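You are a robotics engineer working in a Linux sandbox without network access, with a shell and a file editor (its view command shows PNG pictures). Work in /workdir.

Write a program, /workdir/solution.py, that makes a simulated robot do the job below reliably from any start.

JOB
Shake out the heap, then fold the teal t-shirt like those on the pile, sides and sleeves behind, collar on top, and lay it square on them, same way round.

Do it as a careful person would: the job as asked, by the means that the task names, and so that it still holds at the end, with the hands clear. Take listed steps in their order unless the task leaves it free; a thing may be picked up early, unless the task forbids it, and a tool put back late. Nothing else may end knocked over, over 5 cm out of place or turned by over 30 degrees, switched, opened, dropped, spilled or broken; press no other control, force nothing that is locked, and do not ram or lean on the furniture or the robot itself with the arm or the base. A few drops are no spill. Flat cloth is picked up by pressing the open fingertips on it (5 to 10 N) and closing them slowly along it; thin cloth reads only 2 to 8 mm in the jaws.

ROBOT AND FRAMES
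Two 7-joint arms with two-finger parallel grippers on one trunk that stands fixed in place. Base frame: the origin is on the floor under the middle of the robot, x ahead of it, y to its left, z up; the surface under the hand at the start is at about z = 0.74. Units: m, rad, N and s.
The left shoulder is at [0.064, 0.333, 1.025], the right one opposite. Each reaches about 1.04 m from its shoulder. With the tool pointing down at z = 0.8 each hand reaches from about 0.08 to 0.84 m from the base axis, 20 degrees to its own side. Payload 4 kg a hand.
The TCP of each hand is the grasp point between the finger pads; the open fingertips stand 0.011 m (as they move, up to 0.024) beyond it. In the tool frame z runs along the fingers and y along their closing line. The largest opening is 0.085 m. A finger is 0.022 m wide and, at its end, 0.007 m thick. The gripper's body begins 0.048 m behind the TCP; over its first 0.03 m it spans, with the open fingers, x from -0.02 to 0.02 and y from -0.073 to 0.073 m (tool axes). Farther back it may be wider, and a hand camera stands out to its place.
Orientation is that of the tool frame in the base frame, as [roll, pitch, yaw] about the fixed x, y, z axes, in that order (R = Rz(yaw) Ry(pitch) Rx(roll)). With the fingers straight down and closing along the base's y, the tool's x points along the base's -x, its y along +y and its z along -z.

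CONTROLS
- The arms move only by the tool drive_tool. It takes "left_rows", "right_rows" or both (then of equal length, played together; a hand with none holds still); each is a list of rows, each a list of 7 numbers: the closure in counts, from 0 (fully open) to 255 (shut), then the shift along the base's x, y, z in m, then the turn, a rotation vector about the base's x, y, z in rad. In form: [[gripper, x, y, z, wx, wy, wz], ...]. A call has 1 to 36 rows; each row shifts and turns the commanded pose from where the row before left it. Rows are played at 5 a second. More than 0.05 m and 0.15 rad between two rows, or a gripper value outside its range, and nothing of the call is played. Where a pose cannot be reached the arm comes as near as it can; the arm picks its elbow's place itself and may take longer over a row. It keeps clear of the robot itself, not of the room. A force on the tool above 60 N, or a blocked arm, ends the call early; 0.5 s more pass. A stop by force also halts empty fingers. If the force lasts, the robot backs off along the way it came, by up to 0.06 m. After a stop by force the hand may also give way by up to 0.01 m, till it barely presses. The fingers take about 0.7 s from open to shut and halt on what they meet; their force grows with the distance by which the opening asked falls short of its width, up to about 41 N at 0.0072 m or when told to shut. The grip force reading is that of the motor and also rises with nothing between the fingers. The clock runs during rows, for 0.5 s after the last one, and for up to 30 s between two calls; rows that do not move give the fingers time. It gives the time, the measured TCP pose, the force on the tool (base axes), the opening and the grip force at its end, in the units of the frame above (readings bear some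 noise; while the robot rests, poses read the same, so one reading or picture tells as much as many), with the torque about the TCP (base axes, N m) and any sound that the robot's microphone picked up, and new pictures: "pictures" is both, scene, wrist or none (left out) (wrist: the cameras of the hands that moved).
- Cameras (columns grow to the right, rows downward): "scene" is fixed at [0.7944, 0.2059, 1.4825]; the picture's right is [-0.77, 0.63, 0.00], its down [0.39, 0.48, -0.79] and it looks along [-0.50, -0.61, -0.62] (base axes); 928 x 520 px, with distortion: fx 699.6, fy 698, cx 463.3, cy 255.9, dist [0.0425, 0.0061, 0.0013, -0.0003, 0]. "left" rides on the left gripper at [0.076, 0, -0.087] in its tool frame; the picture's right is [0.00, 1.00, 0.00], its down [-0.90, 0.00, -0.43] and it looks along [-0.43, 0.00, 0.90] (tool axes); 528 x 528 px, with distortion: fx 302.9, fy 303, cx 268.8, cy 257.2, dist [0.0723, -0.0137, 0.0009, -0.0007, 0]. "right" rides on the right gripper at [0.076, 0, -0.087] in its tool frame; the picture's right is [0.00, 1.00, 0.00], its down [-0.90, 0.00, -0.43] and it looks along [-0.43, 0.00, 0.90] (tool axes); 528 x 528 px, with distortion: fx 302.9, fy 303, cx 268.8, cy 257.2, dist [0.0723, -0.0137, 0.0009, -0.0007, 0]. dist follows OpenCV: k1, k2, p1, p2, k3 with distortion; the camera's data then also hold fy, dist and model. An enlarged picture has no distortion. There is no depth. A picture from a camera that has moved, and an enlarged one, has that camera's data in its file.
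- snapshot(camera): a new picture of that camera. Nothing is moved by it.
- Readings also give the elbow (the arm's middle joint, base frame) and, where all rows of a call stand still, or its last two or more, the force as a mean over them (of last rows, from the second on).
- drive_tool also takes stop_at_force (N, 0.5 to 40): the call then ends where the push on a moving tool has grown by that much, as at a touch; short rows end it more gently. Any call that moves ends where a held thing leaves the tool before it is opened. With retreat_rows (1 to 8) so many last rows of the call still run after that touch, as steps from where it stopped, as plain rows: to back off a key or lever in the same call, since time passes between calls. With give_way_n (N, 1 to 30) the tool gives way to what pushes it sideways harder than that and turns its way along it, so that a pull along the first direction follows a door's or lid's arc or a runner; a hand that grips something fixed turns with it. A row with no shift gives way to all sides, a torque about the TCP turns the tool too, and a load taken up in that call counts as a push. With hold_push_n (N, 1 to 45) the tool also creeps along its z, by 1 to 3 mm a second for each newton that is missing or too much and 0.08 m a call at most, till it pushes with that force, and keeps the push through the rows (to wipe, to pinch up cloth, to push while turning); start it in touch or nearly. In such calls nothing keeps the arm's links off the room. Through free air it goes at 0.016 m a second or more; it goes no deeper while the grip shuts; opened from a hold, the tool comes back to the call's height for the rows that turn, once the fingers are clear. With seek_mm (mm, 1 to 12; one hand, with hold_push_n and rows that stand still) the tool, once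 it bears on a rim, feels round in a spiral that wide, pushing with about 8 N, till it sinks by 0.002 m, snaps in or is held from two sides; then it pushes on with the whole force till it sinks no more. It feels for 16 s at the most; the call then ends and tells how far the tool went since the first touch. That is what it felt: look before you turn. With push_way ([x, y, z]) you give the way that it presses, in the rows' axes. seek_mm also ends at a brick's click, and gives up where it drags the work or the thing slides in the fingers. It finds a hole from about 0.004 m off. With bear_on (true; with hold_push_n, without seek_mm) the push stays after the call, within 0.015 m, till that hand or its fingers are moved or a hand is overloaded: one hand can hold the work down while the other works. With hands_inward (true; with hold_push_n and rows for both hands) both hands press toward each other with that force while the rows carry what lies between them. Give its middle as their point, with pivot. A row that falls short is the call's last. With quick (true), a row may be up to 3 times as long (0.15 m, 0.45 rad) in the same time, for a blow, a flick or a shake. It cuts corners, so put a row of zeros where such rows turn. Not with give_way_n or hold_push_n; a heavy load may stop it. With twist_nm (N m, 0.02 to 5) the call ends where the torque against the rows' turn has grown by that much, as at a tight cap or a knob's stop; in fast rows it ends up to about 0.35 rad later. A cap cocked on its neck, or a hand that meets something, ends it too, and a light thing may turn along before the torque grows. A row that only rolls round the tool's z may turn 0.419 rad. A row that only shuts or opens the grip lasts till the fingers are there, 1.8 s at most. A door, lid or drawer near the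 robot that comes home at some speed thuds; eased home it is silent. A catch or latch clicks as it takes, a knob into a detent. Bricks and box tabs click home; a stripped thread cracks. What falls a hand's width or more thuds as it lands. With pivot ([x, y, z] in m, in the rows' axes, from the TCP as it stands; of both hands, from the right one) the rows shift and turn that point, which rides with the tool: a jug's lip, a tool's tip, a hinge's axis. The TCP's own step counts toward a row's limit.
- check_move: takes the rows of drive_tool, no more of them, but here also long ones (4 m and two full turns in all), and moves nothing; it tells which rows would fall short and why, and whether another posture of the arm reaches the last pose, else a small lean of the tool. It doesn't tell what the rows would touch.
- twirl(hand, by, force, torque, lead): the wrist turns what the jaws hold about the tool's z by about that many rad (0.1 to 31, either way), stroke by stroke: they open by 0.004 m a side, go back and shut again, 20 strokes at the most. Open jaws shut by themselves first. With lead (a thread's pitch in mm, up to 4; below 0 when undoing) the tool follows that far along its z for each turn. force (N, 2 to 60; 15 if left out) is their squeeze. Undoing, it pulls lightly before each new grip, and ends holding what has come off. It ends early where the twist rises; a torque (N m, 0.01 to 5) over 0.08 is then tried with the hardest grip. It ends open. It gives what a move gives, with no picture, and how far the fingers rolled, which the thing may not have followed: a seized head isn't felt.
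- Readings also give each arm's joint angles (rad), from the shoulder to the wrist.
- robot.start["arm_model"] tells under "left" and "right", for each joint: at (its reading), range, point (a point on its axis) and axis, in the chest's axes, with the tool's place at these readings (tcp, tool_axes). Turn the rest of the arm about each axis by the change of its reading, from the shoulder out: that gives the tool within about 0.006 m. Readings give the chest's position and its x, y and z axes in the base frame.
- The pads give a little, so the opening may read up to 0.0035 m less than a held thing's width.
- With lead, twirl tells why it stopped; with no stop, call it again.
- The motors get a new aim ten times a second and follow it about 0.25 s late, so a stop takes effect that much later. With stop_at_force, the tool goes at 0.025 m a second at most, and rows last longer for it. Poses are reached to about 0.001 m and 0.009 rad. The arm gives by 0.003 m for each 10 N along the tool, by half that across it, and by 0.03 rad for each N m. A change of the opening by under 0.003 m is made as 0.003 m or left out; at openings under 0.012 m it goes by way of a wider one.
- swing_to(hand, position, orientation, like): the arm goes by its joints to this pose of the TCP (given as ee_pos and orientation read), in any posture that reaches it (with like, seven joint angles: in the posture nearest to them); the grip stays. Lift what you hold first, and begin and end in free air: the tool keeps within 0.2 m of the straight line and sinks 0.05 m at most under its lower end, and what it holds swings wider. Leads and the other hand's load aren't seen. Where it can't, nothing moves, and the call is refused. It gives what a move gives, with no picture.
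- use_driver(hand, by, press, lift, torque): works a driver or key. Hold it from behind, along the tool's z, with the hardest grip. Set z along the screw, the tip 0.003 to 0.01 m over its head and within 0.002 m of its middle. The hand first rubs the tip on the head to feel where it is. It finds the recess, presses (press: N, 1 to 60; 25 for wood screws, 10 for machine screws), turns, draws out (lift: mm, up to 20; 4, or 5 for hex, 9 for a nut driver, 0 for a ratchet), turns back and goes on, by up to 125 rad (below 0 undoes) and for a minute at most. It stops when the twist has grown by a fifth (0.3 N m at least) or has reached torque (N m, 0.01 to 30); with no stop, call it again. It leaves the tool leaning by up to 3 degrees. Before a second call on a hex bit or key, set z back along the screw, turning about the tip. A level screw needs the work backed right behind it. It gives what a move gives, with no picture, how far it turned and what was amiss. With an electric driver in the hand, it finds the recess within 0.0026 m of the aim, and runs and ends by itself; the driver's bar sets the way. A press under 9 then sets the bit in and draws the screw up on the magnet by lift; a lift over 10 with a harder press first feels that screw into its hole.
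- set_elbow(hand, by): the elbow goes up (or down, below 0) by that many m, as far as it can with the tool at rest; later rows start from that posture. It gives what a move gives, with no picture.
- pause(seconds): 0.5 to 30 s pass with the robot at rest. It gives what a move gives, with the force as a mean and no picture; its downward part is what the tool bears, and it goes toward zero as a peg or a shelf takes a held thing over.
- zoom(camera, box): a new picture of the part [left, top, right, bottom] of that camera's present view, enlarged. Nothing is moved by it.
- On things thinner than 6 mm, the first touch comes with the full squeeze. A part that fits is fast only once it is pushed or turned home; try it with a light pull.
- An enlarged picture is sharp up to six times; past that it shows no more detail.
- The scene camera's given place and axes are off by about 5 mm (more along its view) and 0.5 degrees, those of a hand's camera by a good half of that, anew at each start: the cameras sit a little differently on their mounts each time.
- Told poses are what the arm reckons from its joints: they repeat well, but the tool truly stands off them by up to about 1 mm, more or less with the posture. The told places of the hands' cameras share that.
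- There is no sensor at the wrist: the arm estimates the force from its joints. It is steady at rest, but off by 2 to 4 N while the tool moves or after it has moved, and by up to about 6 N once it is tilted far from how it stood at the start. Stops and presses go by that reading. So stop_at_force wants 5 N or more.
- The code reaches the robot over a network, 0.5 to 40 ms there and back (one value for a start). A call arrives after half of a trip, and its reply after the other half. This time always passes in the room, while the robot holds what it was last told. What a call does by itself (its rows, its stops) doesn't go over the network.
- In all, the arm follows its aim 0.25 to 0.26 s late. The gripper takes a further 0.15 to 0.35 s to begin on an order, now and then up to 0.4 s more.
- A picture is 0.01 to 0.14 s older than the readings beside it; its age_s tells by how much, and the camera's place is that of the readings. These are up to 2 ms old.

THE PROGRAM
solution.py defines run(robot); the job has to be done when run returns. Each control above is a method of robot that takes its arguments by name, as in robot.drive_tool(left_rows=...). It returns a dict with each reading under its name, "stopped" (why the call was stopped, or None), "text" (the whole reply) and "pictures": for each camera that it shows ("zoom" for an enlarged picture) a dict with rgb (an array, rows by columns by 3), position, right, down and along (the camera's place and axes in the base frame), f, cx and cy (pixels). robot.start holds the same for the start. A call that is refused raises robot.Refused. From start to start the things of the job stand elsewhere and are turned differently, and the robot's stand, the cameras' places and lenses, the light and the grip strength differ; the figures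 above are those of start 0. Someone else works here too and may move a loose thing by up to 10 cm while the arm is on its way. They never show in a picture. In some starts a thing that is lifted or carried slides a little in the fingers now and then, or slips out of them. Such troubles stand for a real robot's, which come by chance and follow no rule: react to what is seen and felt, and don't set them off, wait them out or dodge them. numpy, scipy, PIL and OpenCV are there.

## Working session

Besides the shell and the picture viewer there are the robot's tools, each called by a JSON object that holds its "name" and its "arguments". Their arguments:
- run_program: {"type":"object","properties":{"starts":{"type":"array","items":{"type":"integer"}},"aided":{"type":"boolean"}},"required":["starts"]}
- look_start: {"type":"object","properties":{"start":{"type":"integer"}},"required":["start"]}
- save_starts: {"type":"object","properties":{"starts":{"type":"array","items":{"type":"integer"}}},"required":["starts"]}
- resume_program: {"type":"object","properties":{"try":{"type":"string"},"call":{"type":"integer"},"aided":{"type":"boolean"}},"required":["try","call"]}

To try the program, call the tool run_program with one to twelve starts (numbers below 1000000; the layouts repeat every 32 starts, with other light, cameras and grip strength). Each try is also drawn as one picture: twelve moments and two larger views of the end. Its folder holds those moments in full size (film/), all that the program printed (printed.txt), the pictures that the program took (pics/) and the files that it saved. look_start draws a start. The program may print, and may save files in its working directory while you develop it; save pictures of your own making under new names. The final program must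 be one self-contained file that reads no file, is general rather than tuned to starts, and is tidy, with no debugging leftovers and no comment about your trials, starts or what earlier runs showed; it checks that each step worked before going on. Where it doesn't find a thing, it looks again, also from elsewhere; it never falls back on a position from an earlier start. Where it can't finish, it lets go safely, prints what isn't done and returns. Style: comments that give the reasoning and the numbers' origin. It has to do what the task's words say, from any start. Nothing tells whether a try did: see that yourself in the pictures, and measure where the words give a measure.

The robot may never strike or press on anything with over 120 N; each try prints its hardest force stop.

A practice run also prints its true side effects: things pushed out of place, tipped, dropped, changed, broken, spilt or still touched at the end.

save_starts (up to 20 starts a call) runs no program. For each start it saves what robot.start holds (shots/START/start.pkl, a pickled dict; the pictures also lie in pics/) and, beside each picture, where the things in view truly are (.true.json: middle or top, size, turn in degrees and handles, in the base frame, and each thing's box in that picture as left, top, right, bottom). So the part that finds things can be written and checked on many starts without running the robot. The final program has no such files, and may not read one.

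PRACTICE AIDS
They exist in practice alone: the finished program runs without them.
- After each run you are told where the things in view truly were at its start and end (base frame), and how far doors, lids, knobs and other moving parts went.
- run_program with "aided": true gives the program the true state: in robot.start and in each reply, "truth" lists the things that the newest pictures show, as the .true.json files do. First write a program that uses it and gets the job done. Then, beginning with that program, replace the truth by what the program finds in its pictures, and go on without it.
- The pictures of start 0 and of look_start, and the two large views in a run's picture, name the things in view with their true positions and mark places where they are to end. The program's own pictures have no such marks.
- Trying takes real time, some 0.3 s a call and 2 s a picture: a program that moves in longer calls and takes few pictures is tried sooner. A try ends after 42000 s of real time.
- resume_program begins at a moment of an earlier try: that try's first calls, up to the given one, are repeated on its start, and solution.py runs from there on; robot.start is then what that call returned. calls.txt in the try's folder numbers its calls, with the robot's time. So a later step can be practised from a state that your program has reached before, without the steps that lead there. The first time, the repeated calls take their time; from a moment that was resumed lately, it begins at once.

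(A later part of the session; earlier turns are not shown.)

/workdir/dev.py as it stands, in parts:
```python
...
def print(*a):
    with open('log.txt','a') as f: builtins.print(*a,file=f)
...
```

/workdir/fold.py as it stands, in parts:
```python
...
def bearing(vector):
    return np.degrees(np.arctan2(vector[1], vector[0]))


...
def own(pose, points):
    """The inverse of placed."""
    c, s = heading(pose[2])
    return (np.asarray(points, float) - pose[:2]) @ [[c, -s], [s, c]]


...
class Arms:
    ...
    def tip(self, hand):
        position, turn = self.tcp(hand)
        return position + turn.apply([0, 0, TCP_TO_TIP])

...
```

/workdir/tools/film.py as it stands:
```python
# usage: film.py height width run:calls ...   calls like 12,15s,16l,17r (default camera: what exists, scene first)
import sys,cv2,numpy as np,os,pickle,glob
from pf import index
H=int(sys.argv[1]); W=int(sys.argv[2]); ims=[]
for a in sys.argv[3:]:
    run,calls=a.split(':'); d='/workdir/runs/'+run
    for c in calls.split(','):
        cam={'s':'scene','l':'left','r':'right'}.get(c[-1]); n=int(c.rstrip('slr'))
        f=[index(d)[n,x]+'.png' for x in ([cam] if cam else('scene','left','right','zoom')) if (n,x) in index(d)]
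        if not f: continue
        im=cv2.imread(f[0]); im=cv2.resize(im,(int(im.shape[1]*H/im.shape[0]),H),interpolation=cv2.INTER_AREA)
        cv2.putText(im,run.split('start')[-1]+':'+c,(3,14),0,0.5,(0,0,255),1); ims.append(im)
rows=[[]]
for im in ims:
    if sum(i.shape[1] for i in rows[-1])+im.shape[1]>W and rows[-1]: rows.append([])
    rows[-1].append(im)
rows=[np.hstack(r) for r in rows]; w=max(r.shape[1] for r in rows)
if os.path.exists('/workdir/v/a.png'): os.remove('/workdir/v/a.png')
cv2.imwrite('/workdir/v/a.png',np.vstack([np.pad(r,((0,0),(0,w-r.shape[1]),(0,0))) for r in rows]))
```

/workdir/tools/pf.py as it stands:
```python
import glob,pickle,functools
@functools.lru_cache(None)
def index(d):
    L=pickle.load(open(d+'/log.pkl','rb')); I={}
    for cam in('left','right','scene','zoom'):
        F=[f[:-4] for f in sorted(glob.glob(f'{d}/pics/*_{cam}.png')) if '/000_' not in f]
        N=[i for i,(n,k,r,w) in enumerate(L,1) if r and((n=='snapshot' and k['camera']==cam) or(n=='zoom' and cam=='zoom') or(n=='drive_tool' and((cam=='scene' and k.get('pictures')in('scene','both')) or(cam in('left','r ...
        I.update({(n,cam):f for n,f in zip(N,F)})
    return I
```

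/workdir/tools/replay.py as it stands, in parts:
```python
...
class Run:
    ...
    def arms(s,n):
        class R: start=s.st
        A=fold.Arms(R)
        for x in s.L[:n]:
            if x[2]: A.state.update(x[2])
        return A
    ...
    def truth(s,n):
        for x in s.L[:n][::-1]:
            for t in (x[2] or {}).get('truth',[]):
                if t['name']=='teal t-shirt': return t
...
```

View /workdir/v/a.png

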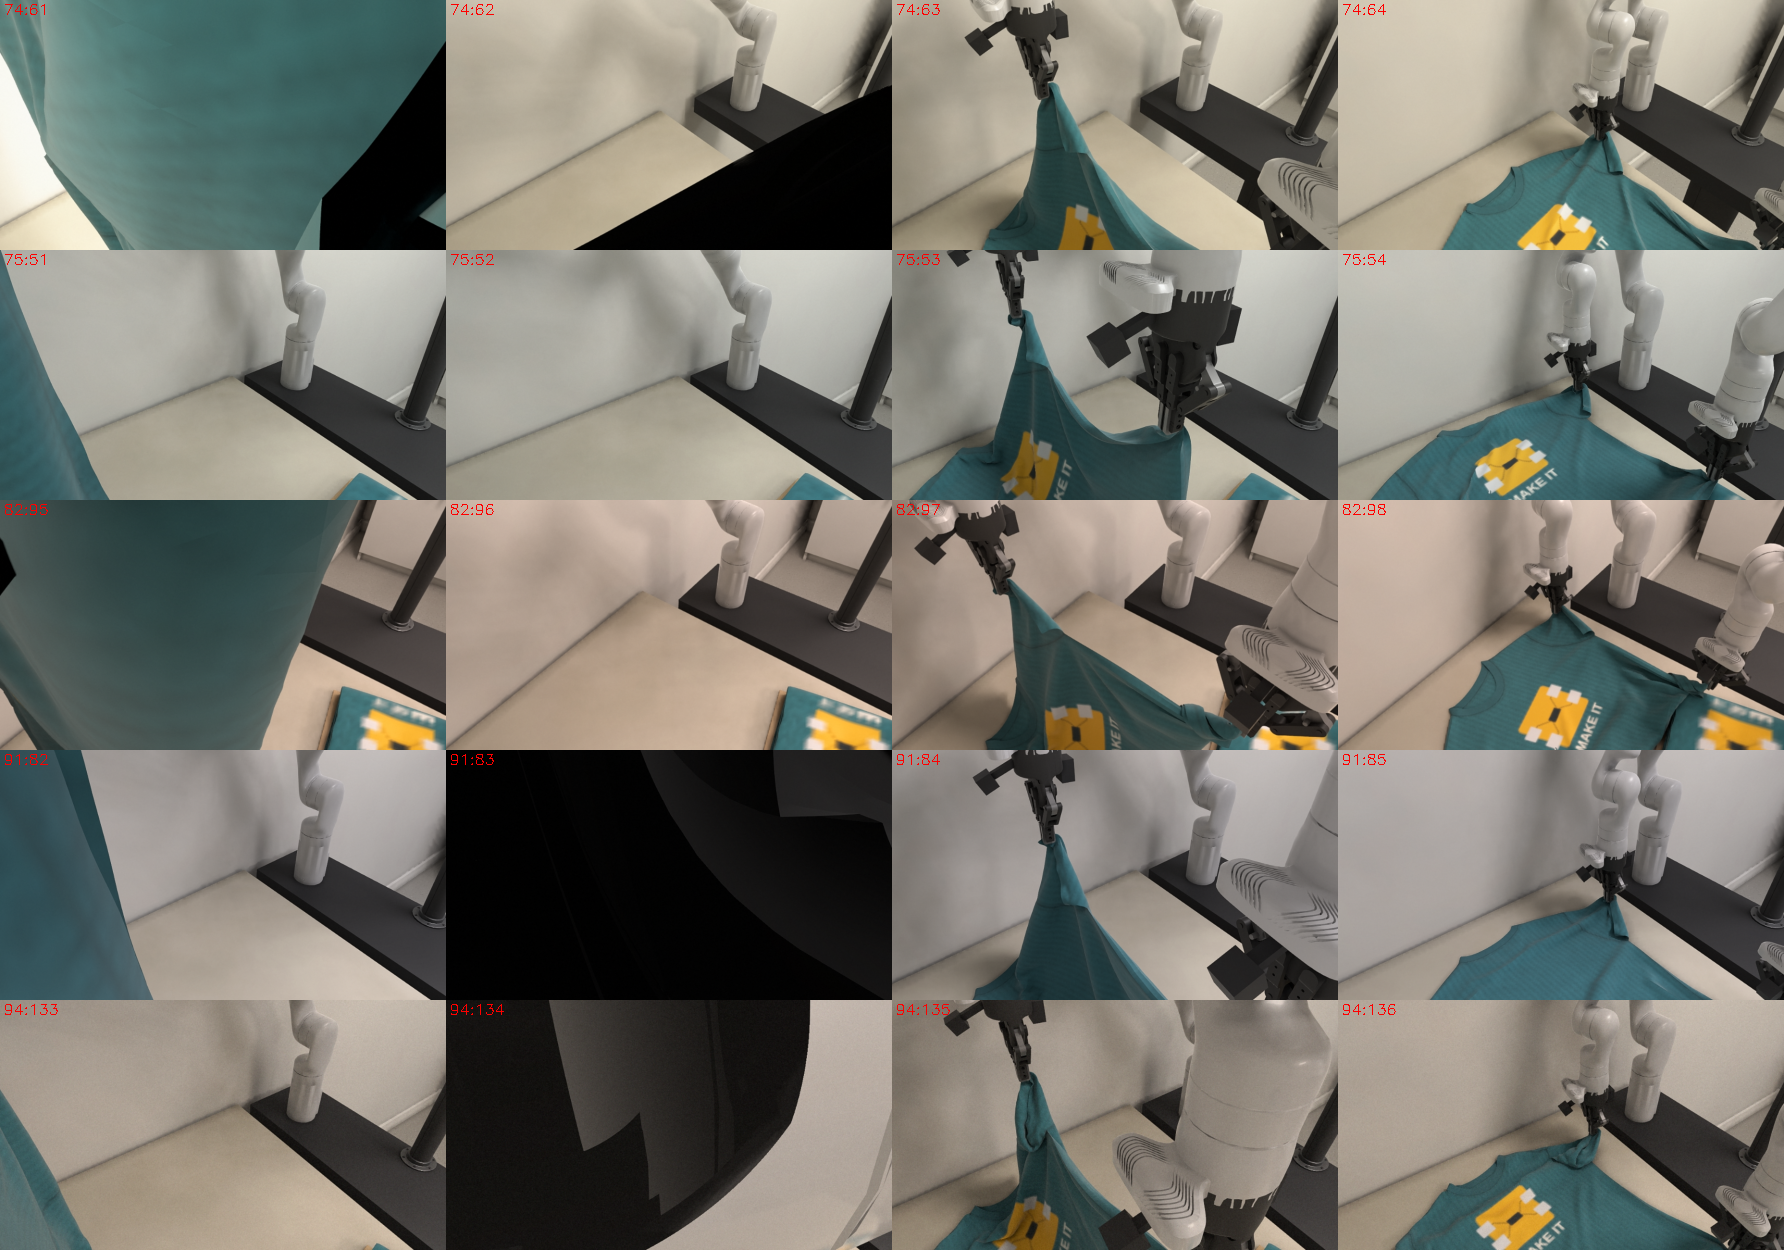

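```bash
cd /workdir/tools; python - <<'E'
import sys; sys.path.insert(0,'/workdir/tools')
from replay import *
for name in('014_start74','014_start75','014_start91','014_start94','013_start10'):
    R=Run(name)
    for n,x in enumerate(R.L,1):
        if ('carry<fold_across' in x[3] or 'release<fold_across' in x[3] or 'follow' in x[3] or 'release<fold_onto' in x[3]) and any(t['name']=='teal t-shirt' for t in x[2].get('truth',[])):
            A=R.arms(n); T=R.truth(n); l,r=A.tip('left'),A.tip('right'); P=np.array(T['own_corners']+[T['neck']]); m=(l+r)/2
            ang=fold.bearing(l-r)-90 if 'across' in x[3] else fold.bearing(r-l)
            Q=np.c_[fold.own(np.r_[m[:2],ang],P[:,:2]),P[:,2]-m[2]]
            print(R.n,n,x[3].split('<')[1][:5],m.round(2),round(ang),f'span {np.linalg.norm(l-r):.3f}',' '.join(f'{a}{p.round(3).tolist()}' for a,p in zip(['H0','H1','S0','S1','N'],Q)))
E
python film.py 250 1800 014_start74:114,115,116,117,131,132,133,135 014_start75:87,88,89,90,104,105,106,108
```

```text
74 113 carry [0.68 0.01 1.12] -68 span 0.430 H0[-0.048, 0.207, -0.305] H1[-0.053, -0.231, -0.275] S0[-0.022, -0.254, -0.227] S1[-0.024, 0.258, -0.259] N[-0.0, -0.012, -0.351]
74 114 carry [ 0.81 -0.09  1.16] -20 span 0.434 H0[-0.023, 0.21, -0.307] H1[-0.02, -0.226, -0.283] S0[0.013, -0.257, -0.237] S1[-0.009, 0.244, -0.26] N[0.036, -0.009, -0.35]
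74 115 carry [ 0.81 -0.09  1.11] -20 span 0.434 H0[-0.027, 0.214, -0.307] H1[-0.016, -0.235, -0.283] S0[-0.012, -0.262, -0.234] S1[-0.006, 0.243, -0.261] N[-0.002, -0.011, -0.351]
74 116 carry [ 0.61 -0.01  0.93] -20 span 0.434 H0[0.15, 0.223, -0.187] H1[0.127, -0.217, -0.19] S0[0.057, -0.255, -0.191] S1[0.095, 0.229, -0.191] N[0.2, -0.015, -0.19]
74 117 carry [0.41 0.07 0.78] -20 span 0.437 H0[0.259, 0.224, -0.032] H1[0.248, -0.212, -0.04] S0[0.173, -0.246, -0.041] S1[0.246, 0.259, 0.006] N[0.327, 0.001, -0.04]
74 118 relea [0.41 0.07 0.78] -20 span 0.436 H0[0.258, 0.224, -0.032] H1[0.247, -0.212, -0.04] S0[0.173, -0.246, -0.041] S1[0.246, 0.259, 0.006] N[0.327, 0.001, -0.04]
74 119 relea [0.41 0.07 0.88] -20 span 0.437 H0[0.257, 0.223, -0.132] H1[0.248, -0.212, -0.14] S0[0.173, -0.247, -0.141] S1[0.246, 0.258, -0.094] N[0.327, 0.001, -0.14]
74 129 follo [0.55 0.04 1.11] -19 span 0.221 H0[0.176, -0.004, -0.343] H1[0.142, -0.005, -0.094] S0[0.081, -0.044, -0.186] S1[0.113, 0.141, -0.355] N[0.204, -0.036, -0.111]
74 130 follo [0.49 0.23 1.3 ] -1 span 0.221 H0[0.185, -0.021, -0.334] H1[0.147, -0.012, -0.088] S0[0.086, -0.042, -0.185] S1[0.114, 0.004, -0.46] N[0.199, -0.045, -0.101]
74 132 follo [0.49 0.49 1.03] -1 span 0.221 H0[0.18, -0.125, -0.239] H1[0.145, -0.017, -0.085] S0[0.094, -0.044, -0.183] S1[0.113, -0.222, -0.236] N[0.214, -0.028, -0.094]
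74 133 follo [0.49 0.19 0.81] -1 span 0.221 H0[0.178, 0.171, -0.02] H1[0.145, 0.08, -0.009] S0[0.08, 0.173, -0.014] S1[0.112, 0.076, -0.022] N[0.226, 0.104, -0.021]
74 134 relea [0.49 0.19 0.81] -1 span 0.221 H0[0.178, 0.172, -0.02] H1[0.146, 0.081, -0.01] S0[0.08, 0.173, -0.014] S1[0.112, 0.076, -0.022] N[0.226, 0.104, -0.021]
74 135 relea [0.49 0.19 0.91] -1 span 0.219 H0[0.18, 0.169, -0.121] H1[0.147, 0.079, -0.111] S0[0.082, 0.171, -0.115] S1[0.113, 0.075, -0.123] N[0.228, 0.102, -0.122]
75 86 carry [ 0.67 -0.09  1.12] -67 span 0.413 H0[-0.016, 0.228, -0.277] H1[-0.035, -0.215, -0.285] S0[-0.027, -0.248, -0.23] S1[-0.016, 0.253, -0.238] N[0.013, 0.02, -0.342]
75 87 carry [ 0.81 -0.19  1.17] -20 span 0.414 H0[0.013, 0.2, -0.274] H1[-0.033, -0.201, -0.29] S0[-0.018, -0.246, -0.235] S1[0.01, 0.234, -0.24] N[-0.005, 0.02, -0.346]
75 88 carry [ 0.81 -0.2   1.11] -20 span 0.412 H0[0.011, 0.193, -0.273] H1[-0.035, -0.204, -0.288] S0[-0.022, -0.243, -0.234] S1[0.007, 0.234, -0.241] N[0.003, 0.018, -0.347]
75 89 carry [ 0.55 -0.1   0.91] -20 span 0.415 H0[0.132, 0.229, -0.162] H1[0.146, -0.196, -0.168] S0[0.111, -0.236, -0.168] S1[0.119, 0.234, -0.168] N[0.245, 0.009, -0.167]
75 90 carry [ 0.38 -0.04  0.78] -20 span 0.415 H0[0.211, 0.235, -0.026] H1[0.236, -0.191, -0.041] S0[0.195, -0.232, -0.041] S1[0.199, 0.251, -0.041] N[0.333, 0.022, -0.04]
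75 91 relea [ 0.38 -0.04  0.78] -20 span 0.414 H0[0.211, 0.235, -0.027] H1[0.235, -0.192, -0.041] S0[0.195, -0.232, -0.041] S1[0.199, 0.25, -0.041] N[0.333, 0.021, -0.04]
75 92 relea [ 0.38 -0.04  0.88] -20 span 0.417 H0[0.211, 0.235, -0.127] H1[0.235, -0.192, -0.141] S0[0.195, -0.232, -0.141] S1[0.199, 0.251, -0.141] N[0.333, 0.022, -0.14]
75 102 follo [ 0.51 -0.05  1.11] -22 span 0.214 H0[0.101, -0.002, -0.366] H1[0.159, -0.002, -0.06] S0[0.113, -0.032, -0.168] S1[0.121, 0.153, -0.367] N[0.195, -0.033, -0.139]
75 103 follo [0.37 0.11 1.29] 6 span 0.213 H0[0.121, 0.021, -0.365] H1[0.164, -0.004, -0.052] S0[0.123, -0.027, -0.164] S1[0.099, 0.081, -0.457] N[0.195, -0.024, -0.132]
75 105 follo [0.34 0.37 1.03] 7 span 0.214 H0[0.101, -0.182, -0.218] H1[0.165, -0.007, -0.055] S0[0.115, -0.052, -0.161] S1[0.09, -0.247, -0.221] N[0.218, -0.007, -0.129]
75 106 follo [0.38 0.09 0.81] 6 span 0.214 H0[0.102, 0.103, -0.013] H1[0.154, 0.056, -0.005] S0[0.12, 0.157, -0.013] S1[0.084, 0.034, -0.024] N[0.21, 0.136, -0.023]
75 107 relea [0.38 0.09 0.81] 6 span 0.214 H0[0.102, 0.104, -0.012] H1[0.155, 0.058, -0.005] S0[0.12, 0.158, -0.013] S1[0.084, 0.034, -0.024] N[0.21, 0.136, -0.023]
75 108 relea [0.38 0.09 0.91] 7 span 0.214 H0[0.103, 0.102, -0.112] H1[0.155, 0.057, -0.105] S0[0.121, 0.158, -0.113] S1[0.085, 0.034, -0.124] N[0.211, 0.135, -0.123]
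91 115 carry [ 0.66 -0.02  1.12] -65 span 0.404 H0[-0.009, 0.212, -0.309] H1[-0.076, -0.198, -0.294] S0[0.021, -0.255, -0.212] S1[-0.03, 0.229, -0.236] N[-0.001, -0.013, -0.339]
91 116 carry [ 0.81 -0.13  1.17] -20 span 0.405 H0[-0.0, 0.209, -0.314] H1[-0.072, -0.186, -0.298] S0[0.029, -0.244, -0.213] S1[-0.001, 0.231, -0.238] N[-0.011, -0.013, -0.34]
91 117 carry [ 0.81 -0.13  1.11] -20 span 0.405 H0[-0.001, 0.21, -0.314] H1[-0.075, -0.183, -0.296] S0[0.024, -0.249, -0.213] S1[-0.001, 0.231, -0.238] N[-0.003, -0.014, -0.34]
91 118 carry [ 0.55 -0.04  0.91] -20 span 0.403 H0[0.205, 0.208, -0.158] H1[0.153, -0.196, -0.168] S0[0.113, -0.257, -0.169] S1[0.12, 0.228, -0.169] N[0.229, -0.013, -0.168]
91 119 carry [0.38 0.03 0.78] -20 span 0.407 H0[0.289, 0.218, -0.031] H1[0.25, -0.201, -0.038] S0[0.211, -0.27, -0.035] S1[0.195, 0.236, -0.041] N[0.322, -0.009, -0.04]
91 120 relea [0.38 0.03 0.78] -20 span 0.407 H0[0.288, 0.218, -0.03] H1[0.249, -0.202, -0.038] S0[0.212, -0.269, -0.035] S1[0.194, 0.237, -0.041] N[0.322, -0.009, -0.04]
91 121 relea [0.38 0.03 0.88] -20 span 0.406 H0[0.29, 0.217, -0.13] H1[0.248, -0.201, -0.138] S0[0.211, -0.27, -0.135] S1[0.196, 0.236, -0.141] N[0.322, -0.009, -0.14]
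94 195 carry [ 0.67 -0.04  1.12] -67 span 0.423 H0[-0.029, 0.225, -0.291] H1[-0.073, -0.158, -0.3] S0[-0.008, -0.279, -0.164] S1[-0.008, 0.248, -0.264] N[0.021, -0.051, -0.345]
94 196 carry [ 0.81 -0.14  1.17] -20 span 0.427 H0[-0.034, 0.226, -0.282] H1[-0.015, -0.153, -0.312] S0[0.015, -0.286, -0.174] S1[-0.002, 0.232, -0.264] N[0.049, -0.045, -0.345]
94 197 carry [ 0.81 -0.14  1.11] -20 span 0.427 H0[-0.044, 0.224, -0.283] H1[-0.035, -0.153, -0.309] S0[-0.006, -0.284, -0.175] S1[-0.01, 0.234, -0.267] N[0.021, -0.048, -0.348]
94 198 carry [ 0.55 -0.04  0.91] -20 span 0.427 H0[0.124, 0.221, -0.167] H1[0.147, -0.167, -0.165] S0[0.045, -0.255, -0.168] S1[0.15, 0.225, -0.168] N[0.249, -0.046, -0.167]
94 199 carry [0.38 0.02 0.78] -20 span 0.428 H0[0.206, 0.235, -0.04] H1[0.237, -0.162, -0.038] S0[0.134, -0.26, -0.042] S1[0.223, 0.24, -0.042] N[0.333, -0.037, -0.041]
94 200 relea [0.38 0.02 0.78] -20 span 0.428 H0[0.205, 0.236, -0.04] H1[0.236, -0.163, -0.038] S0[0.133, -0.26, -0.042] S1[0.222, 0.24, -0.042] N[0.333, -0.038, -0.041]
94 201 relea [0.38 0.02 0.88] -20 span 0.429 H0[0.206, 0.235, -0.139] H1[0.236, -0.164, -0.137] S0[0.133, -0.261, -0.141] S1[0.224, 0.239, -0.141] N[0.333, -0.039, -0.14]
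10 63 carry [0.67 0.01 1.12] -66 span 0.416 H0[-0.042, 0.2, -0.301] H1[-0.026, -0.239, -0.295] S0[0.016, -0.259, -0.235] S1[0.009, 0.253, -0.224] N[0.016, 0.009, -0.341]
10 64 carry [ 0.81 -0.1   1.17] -20 span 0.416 H0[-0.029, 0.202, -0.303] H1[-0.041, -0.225, -0.296] S0[-0.002, -0.256, -0.239] S1[0.011, 0.239, -0.221] N[0.002, 0.013, -0.342]
10 65 carry [ 0.81 -0.1   1.11] -20 span 0.417 H0[-0.02, 0.199, -0.304] H1[-0.023, -0.233, -0.297] S0[-0.006, -0.259, -0.239] S1[0.01, 0.241, -0.221] N[0.019, 0.013, -0.342]
10 66 carry [ 0.61 -0.02  0.93] -20 span 0.417 H0[0.154, 0.2, -0.192] H1[0.148, -0.242, -0.183] S0[0.07, -0.291, -0.192] S1[0.098, 0.241, -0.192] N[0.202, 0.006, -0.191]
10 67 carry [0.41 0.06 0.78] -20 span 0.418 H0[0.271, 0.206, -0.036] H1[0.272, -0.241, -0.03] S0[0.185, -0.32, -0.04] S1[0.245, 0.24, 0.007] N[0.329, 0.013, -0.04]
10 68 open [0.41 0.06 0.78] -20 span 0.418 H0[0.271, 0.207, -0.036] H1[0.273, -0.241, -0.03] S0[0.187, -0.319, -0.04] S1[0.245, 0.241, 0.007] N[0.329, 0.014, -0.04]
10 69 relea [0.41 0.06 0.88] -20 span 0.418 H0[0.271, 0.207, -0.137] H1[0.272, -0.241, -0.131] S0[0.185, -0.319, -0.141] S1[0.244, 0.241, -0.094] N[0.328, 0.014, -0.141]
10 79 follo [0.55 0.04 1.11] -21 span 0.198 H0[0.166, -0.01, -0.329] H1[0.169, -0.032, -0.097] S0[0.109, -0.032, -0.188] S1[0.098, 0.125, -0.345] N[0.218, 0.011, -0.112]
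10 80 follo [0.49 0.23 1.28] -1 span 0.199 H0[0.184, -0.024, -0.317] H1[0.154, -0.043, -0.092] S0[0.117, -0.021, -0.186] S1[0.102, 0.013, -0.449] N[0.21, -0.038, -0.098]
10 82 follo [0.49 0.49 1.03] -1 span 0.199 H0[0.181, -0.116, -0.215] H1[0.181, -0.029, -0.081] S0[0.123, -0.041, -0.182] S1[0.103, -0.208, -0.24] N[0.23, -0.012, -0.084]
10 83 follo [0.49 0.2  0.81] 0 span 0.198 H0[0.182, 0.154, -0.012] H1[0.158, 0.075, -0.022] S0[0.106, 0.177, -0.014] S1[0.101, 0.082, -0.023] N[0.218, 0.097, -0.022]
10 84 open [0.49 0.2  0.81] -1 span 0.197 H0[0.182, 0.154, -0.011] H1[0.158, 0.075, -0.021] S0[0.105, 0.177, -0.014] S1[0.101, 0.081, -0.022] N[0.219, 0.098, -0.021]
10 85 relea [0.49 0.2  0.91] -1 span 0.199 H0[0.182, 0.155, -0.113] H1[0.158, 0.076, -0.123] S0[0.105, 0.177, -0.116] S1[0.101, 0.082, -0.124] N[0.218, 0.098, -0.123]
```

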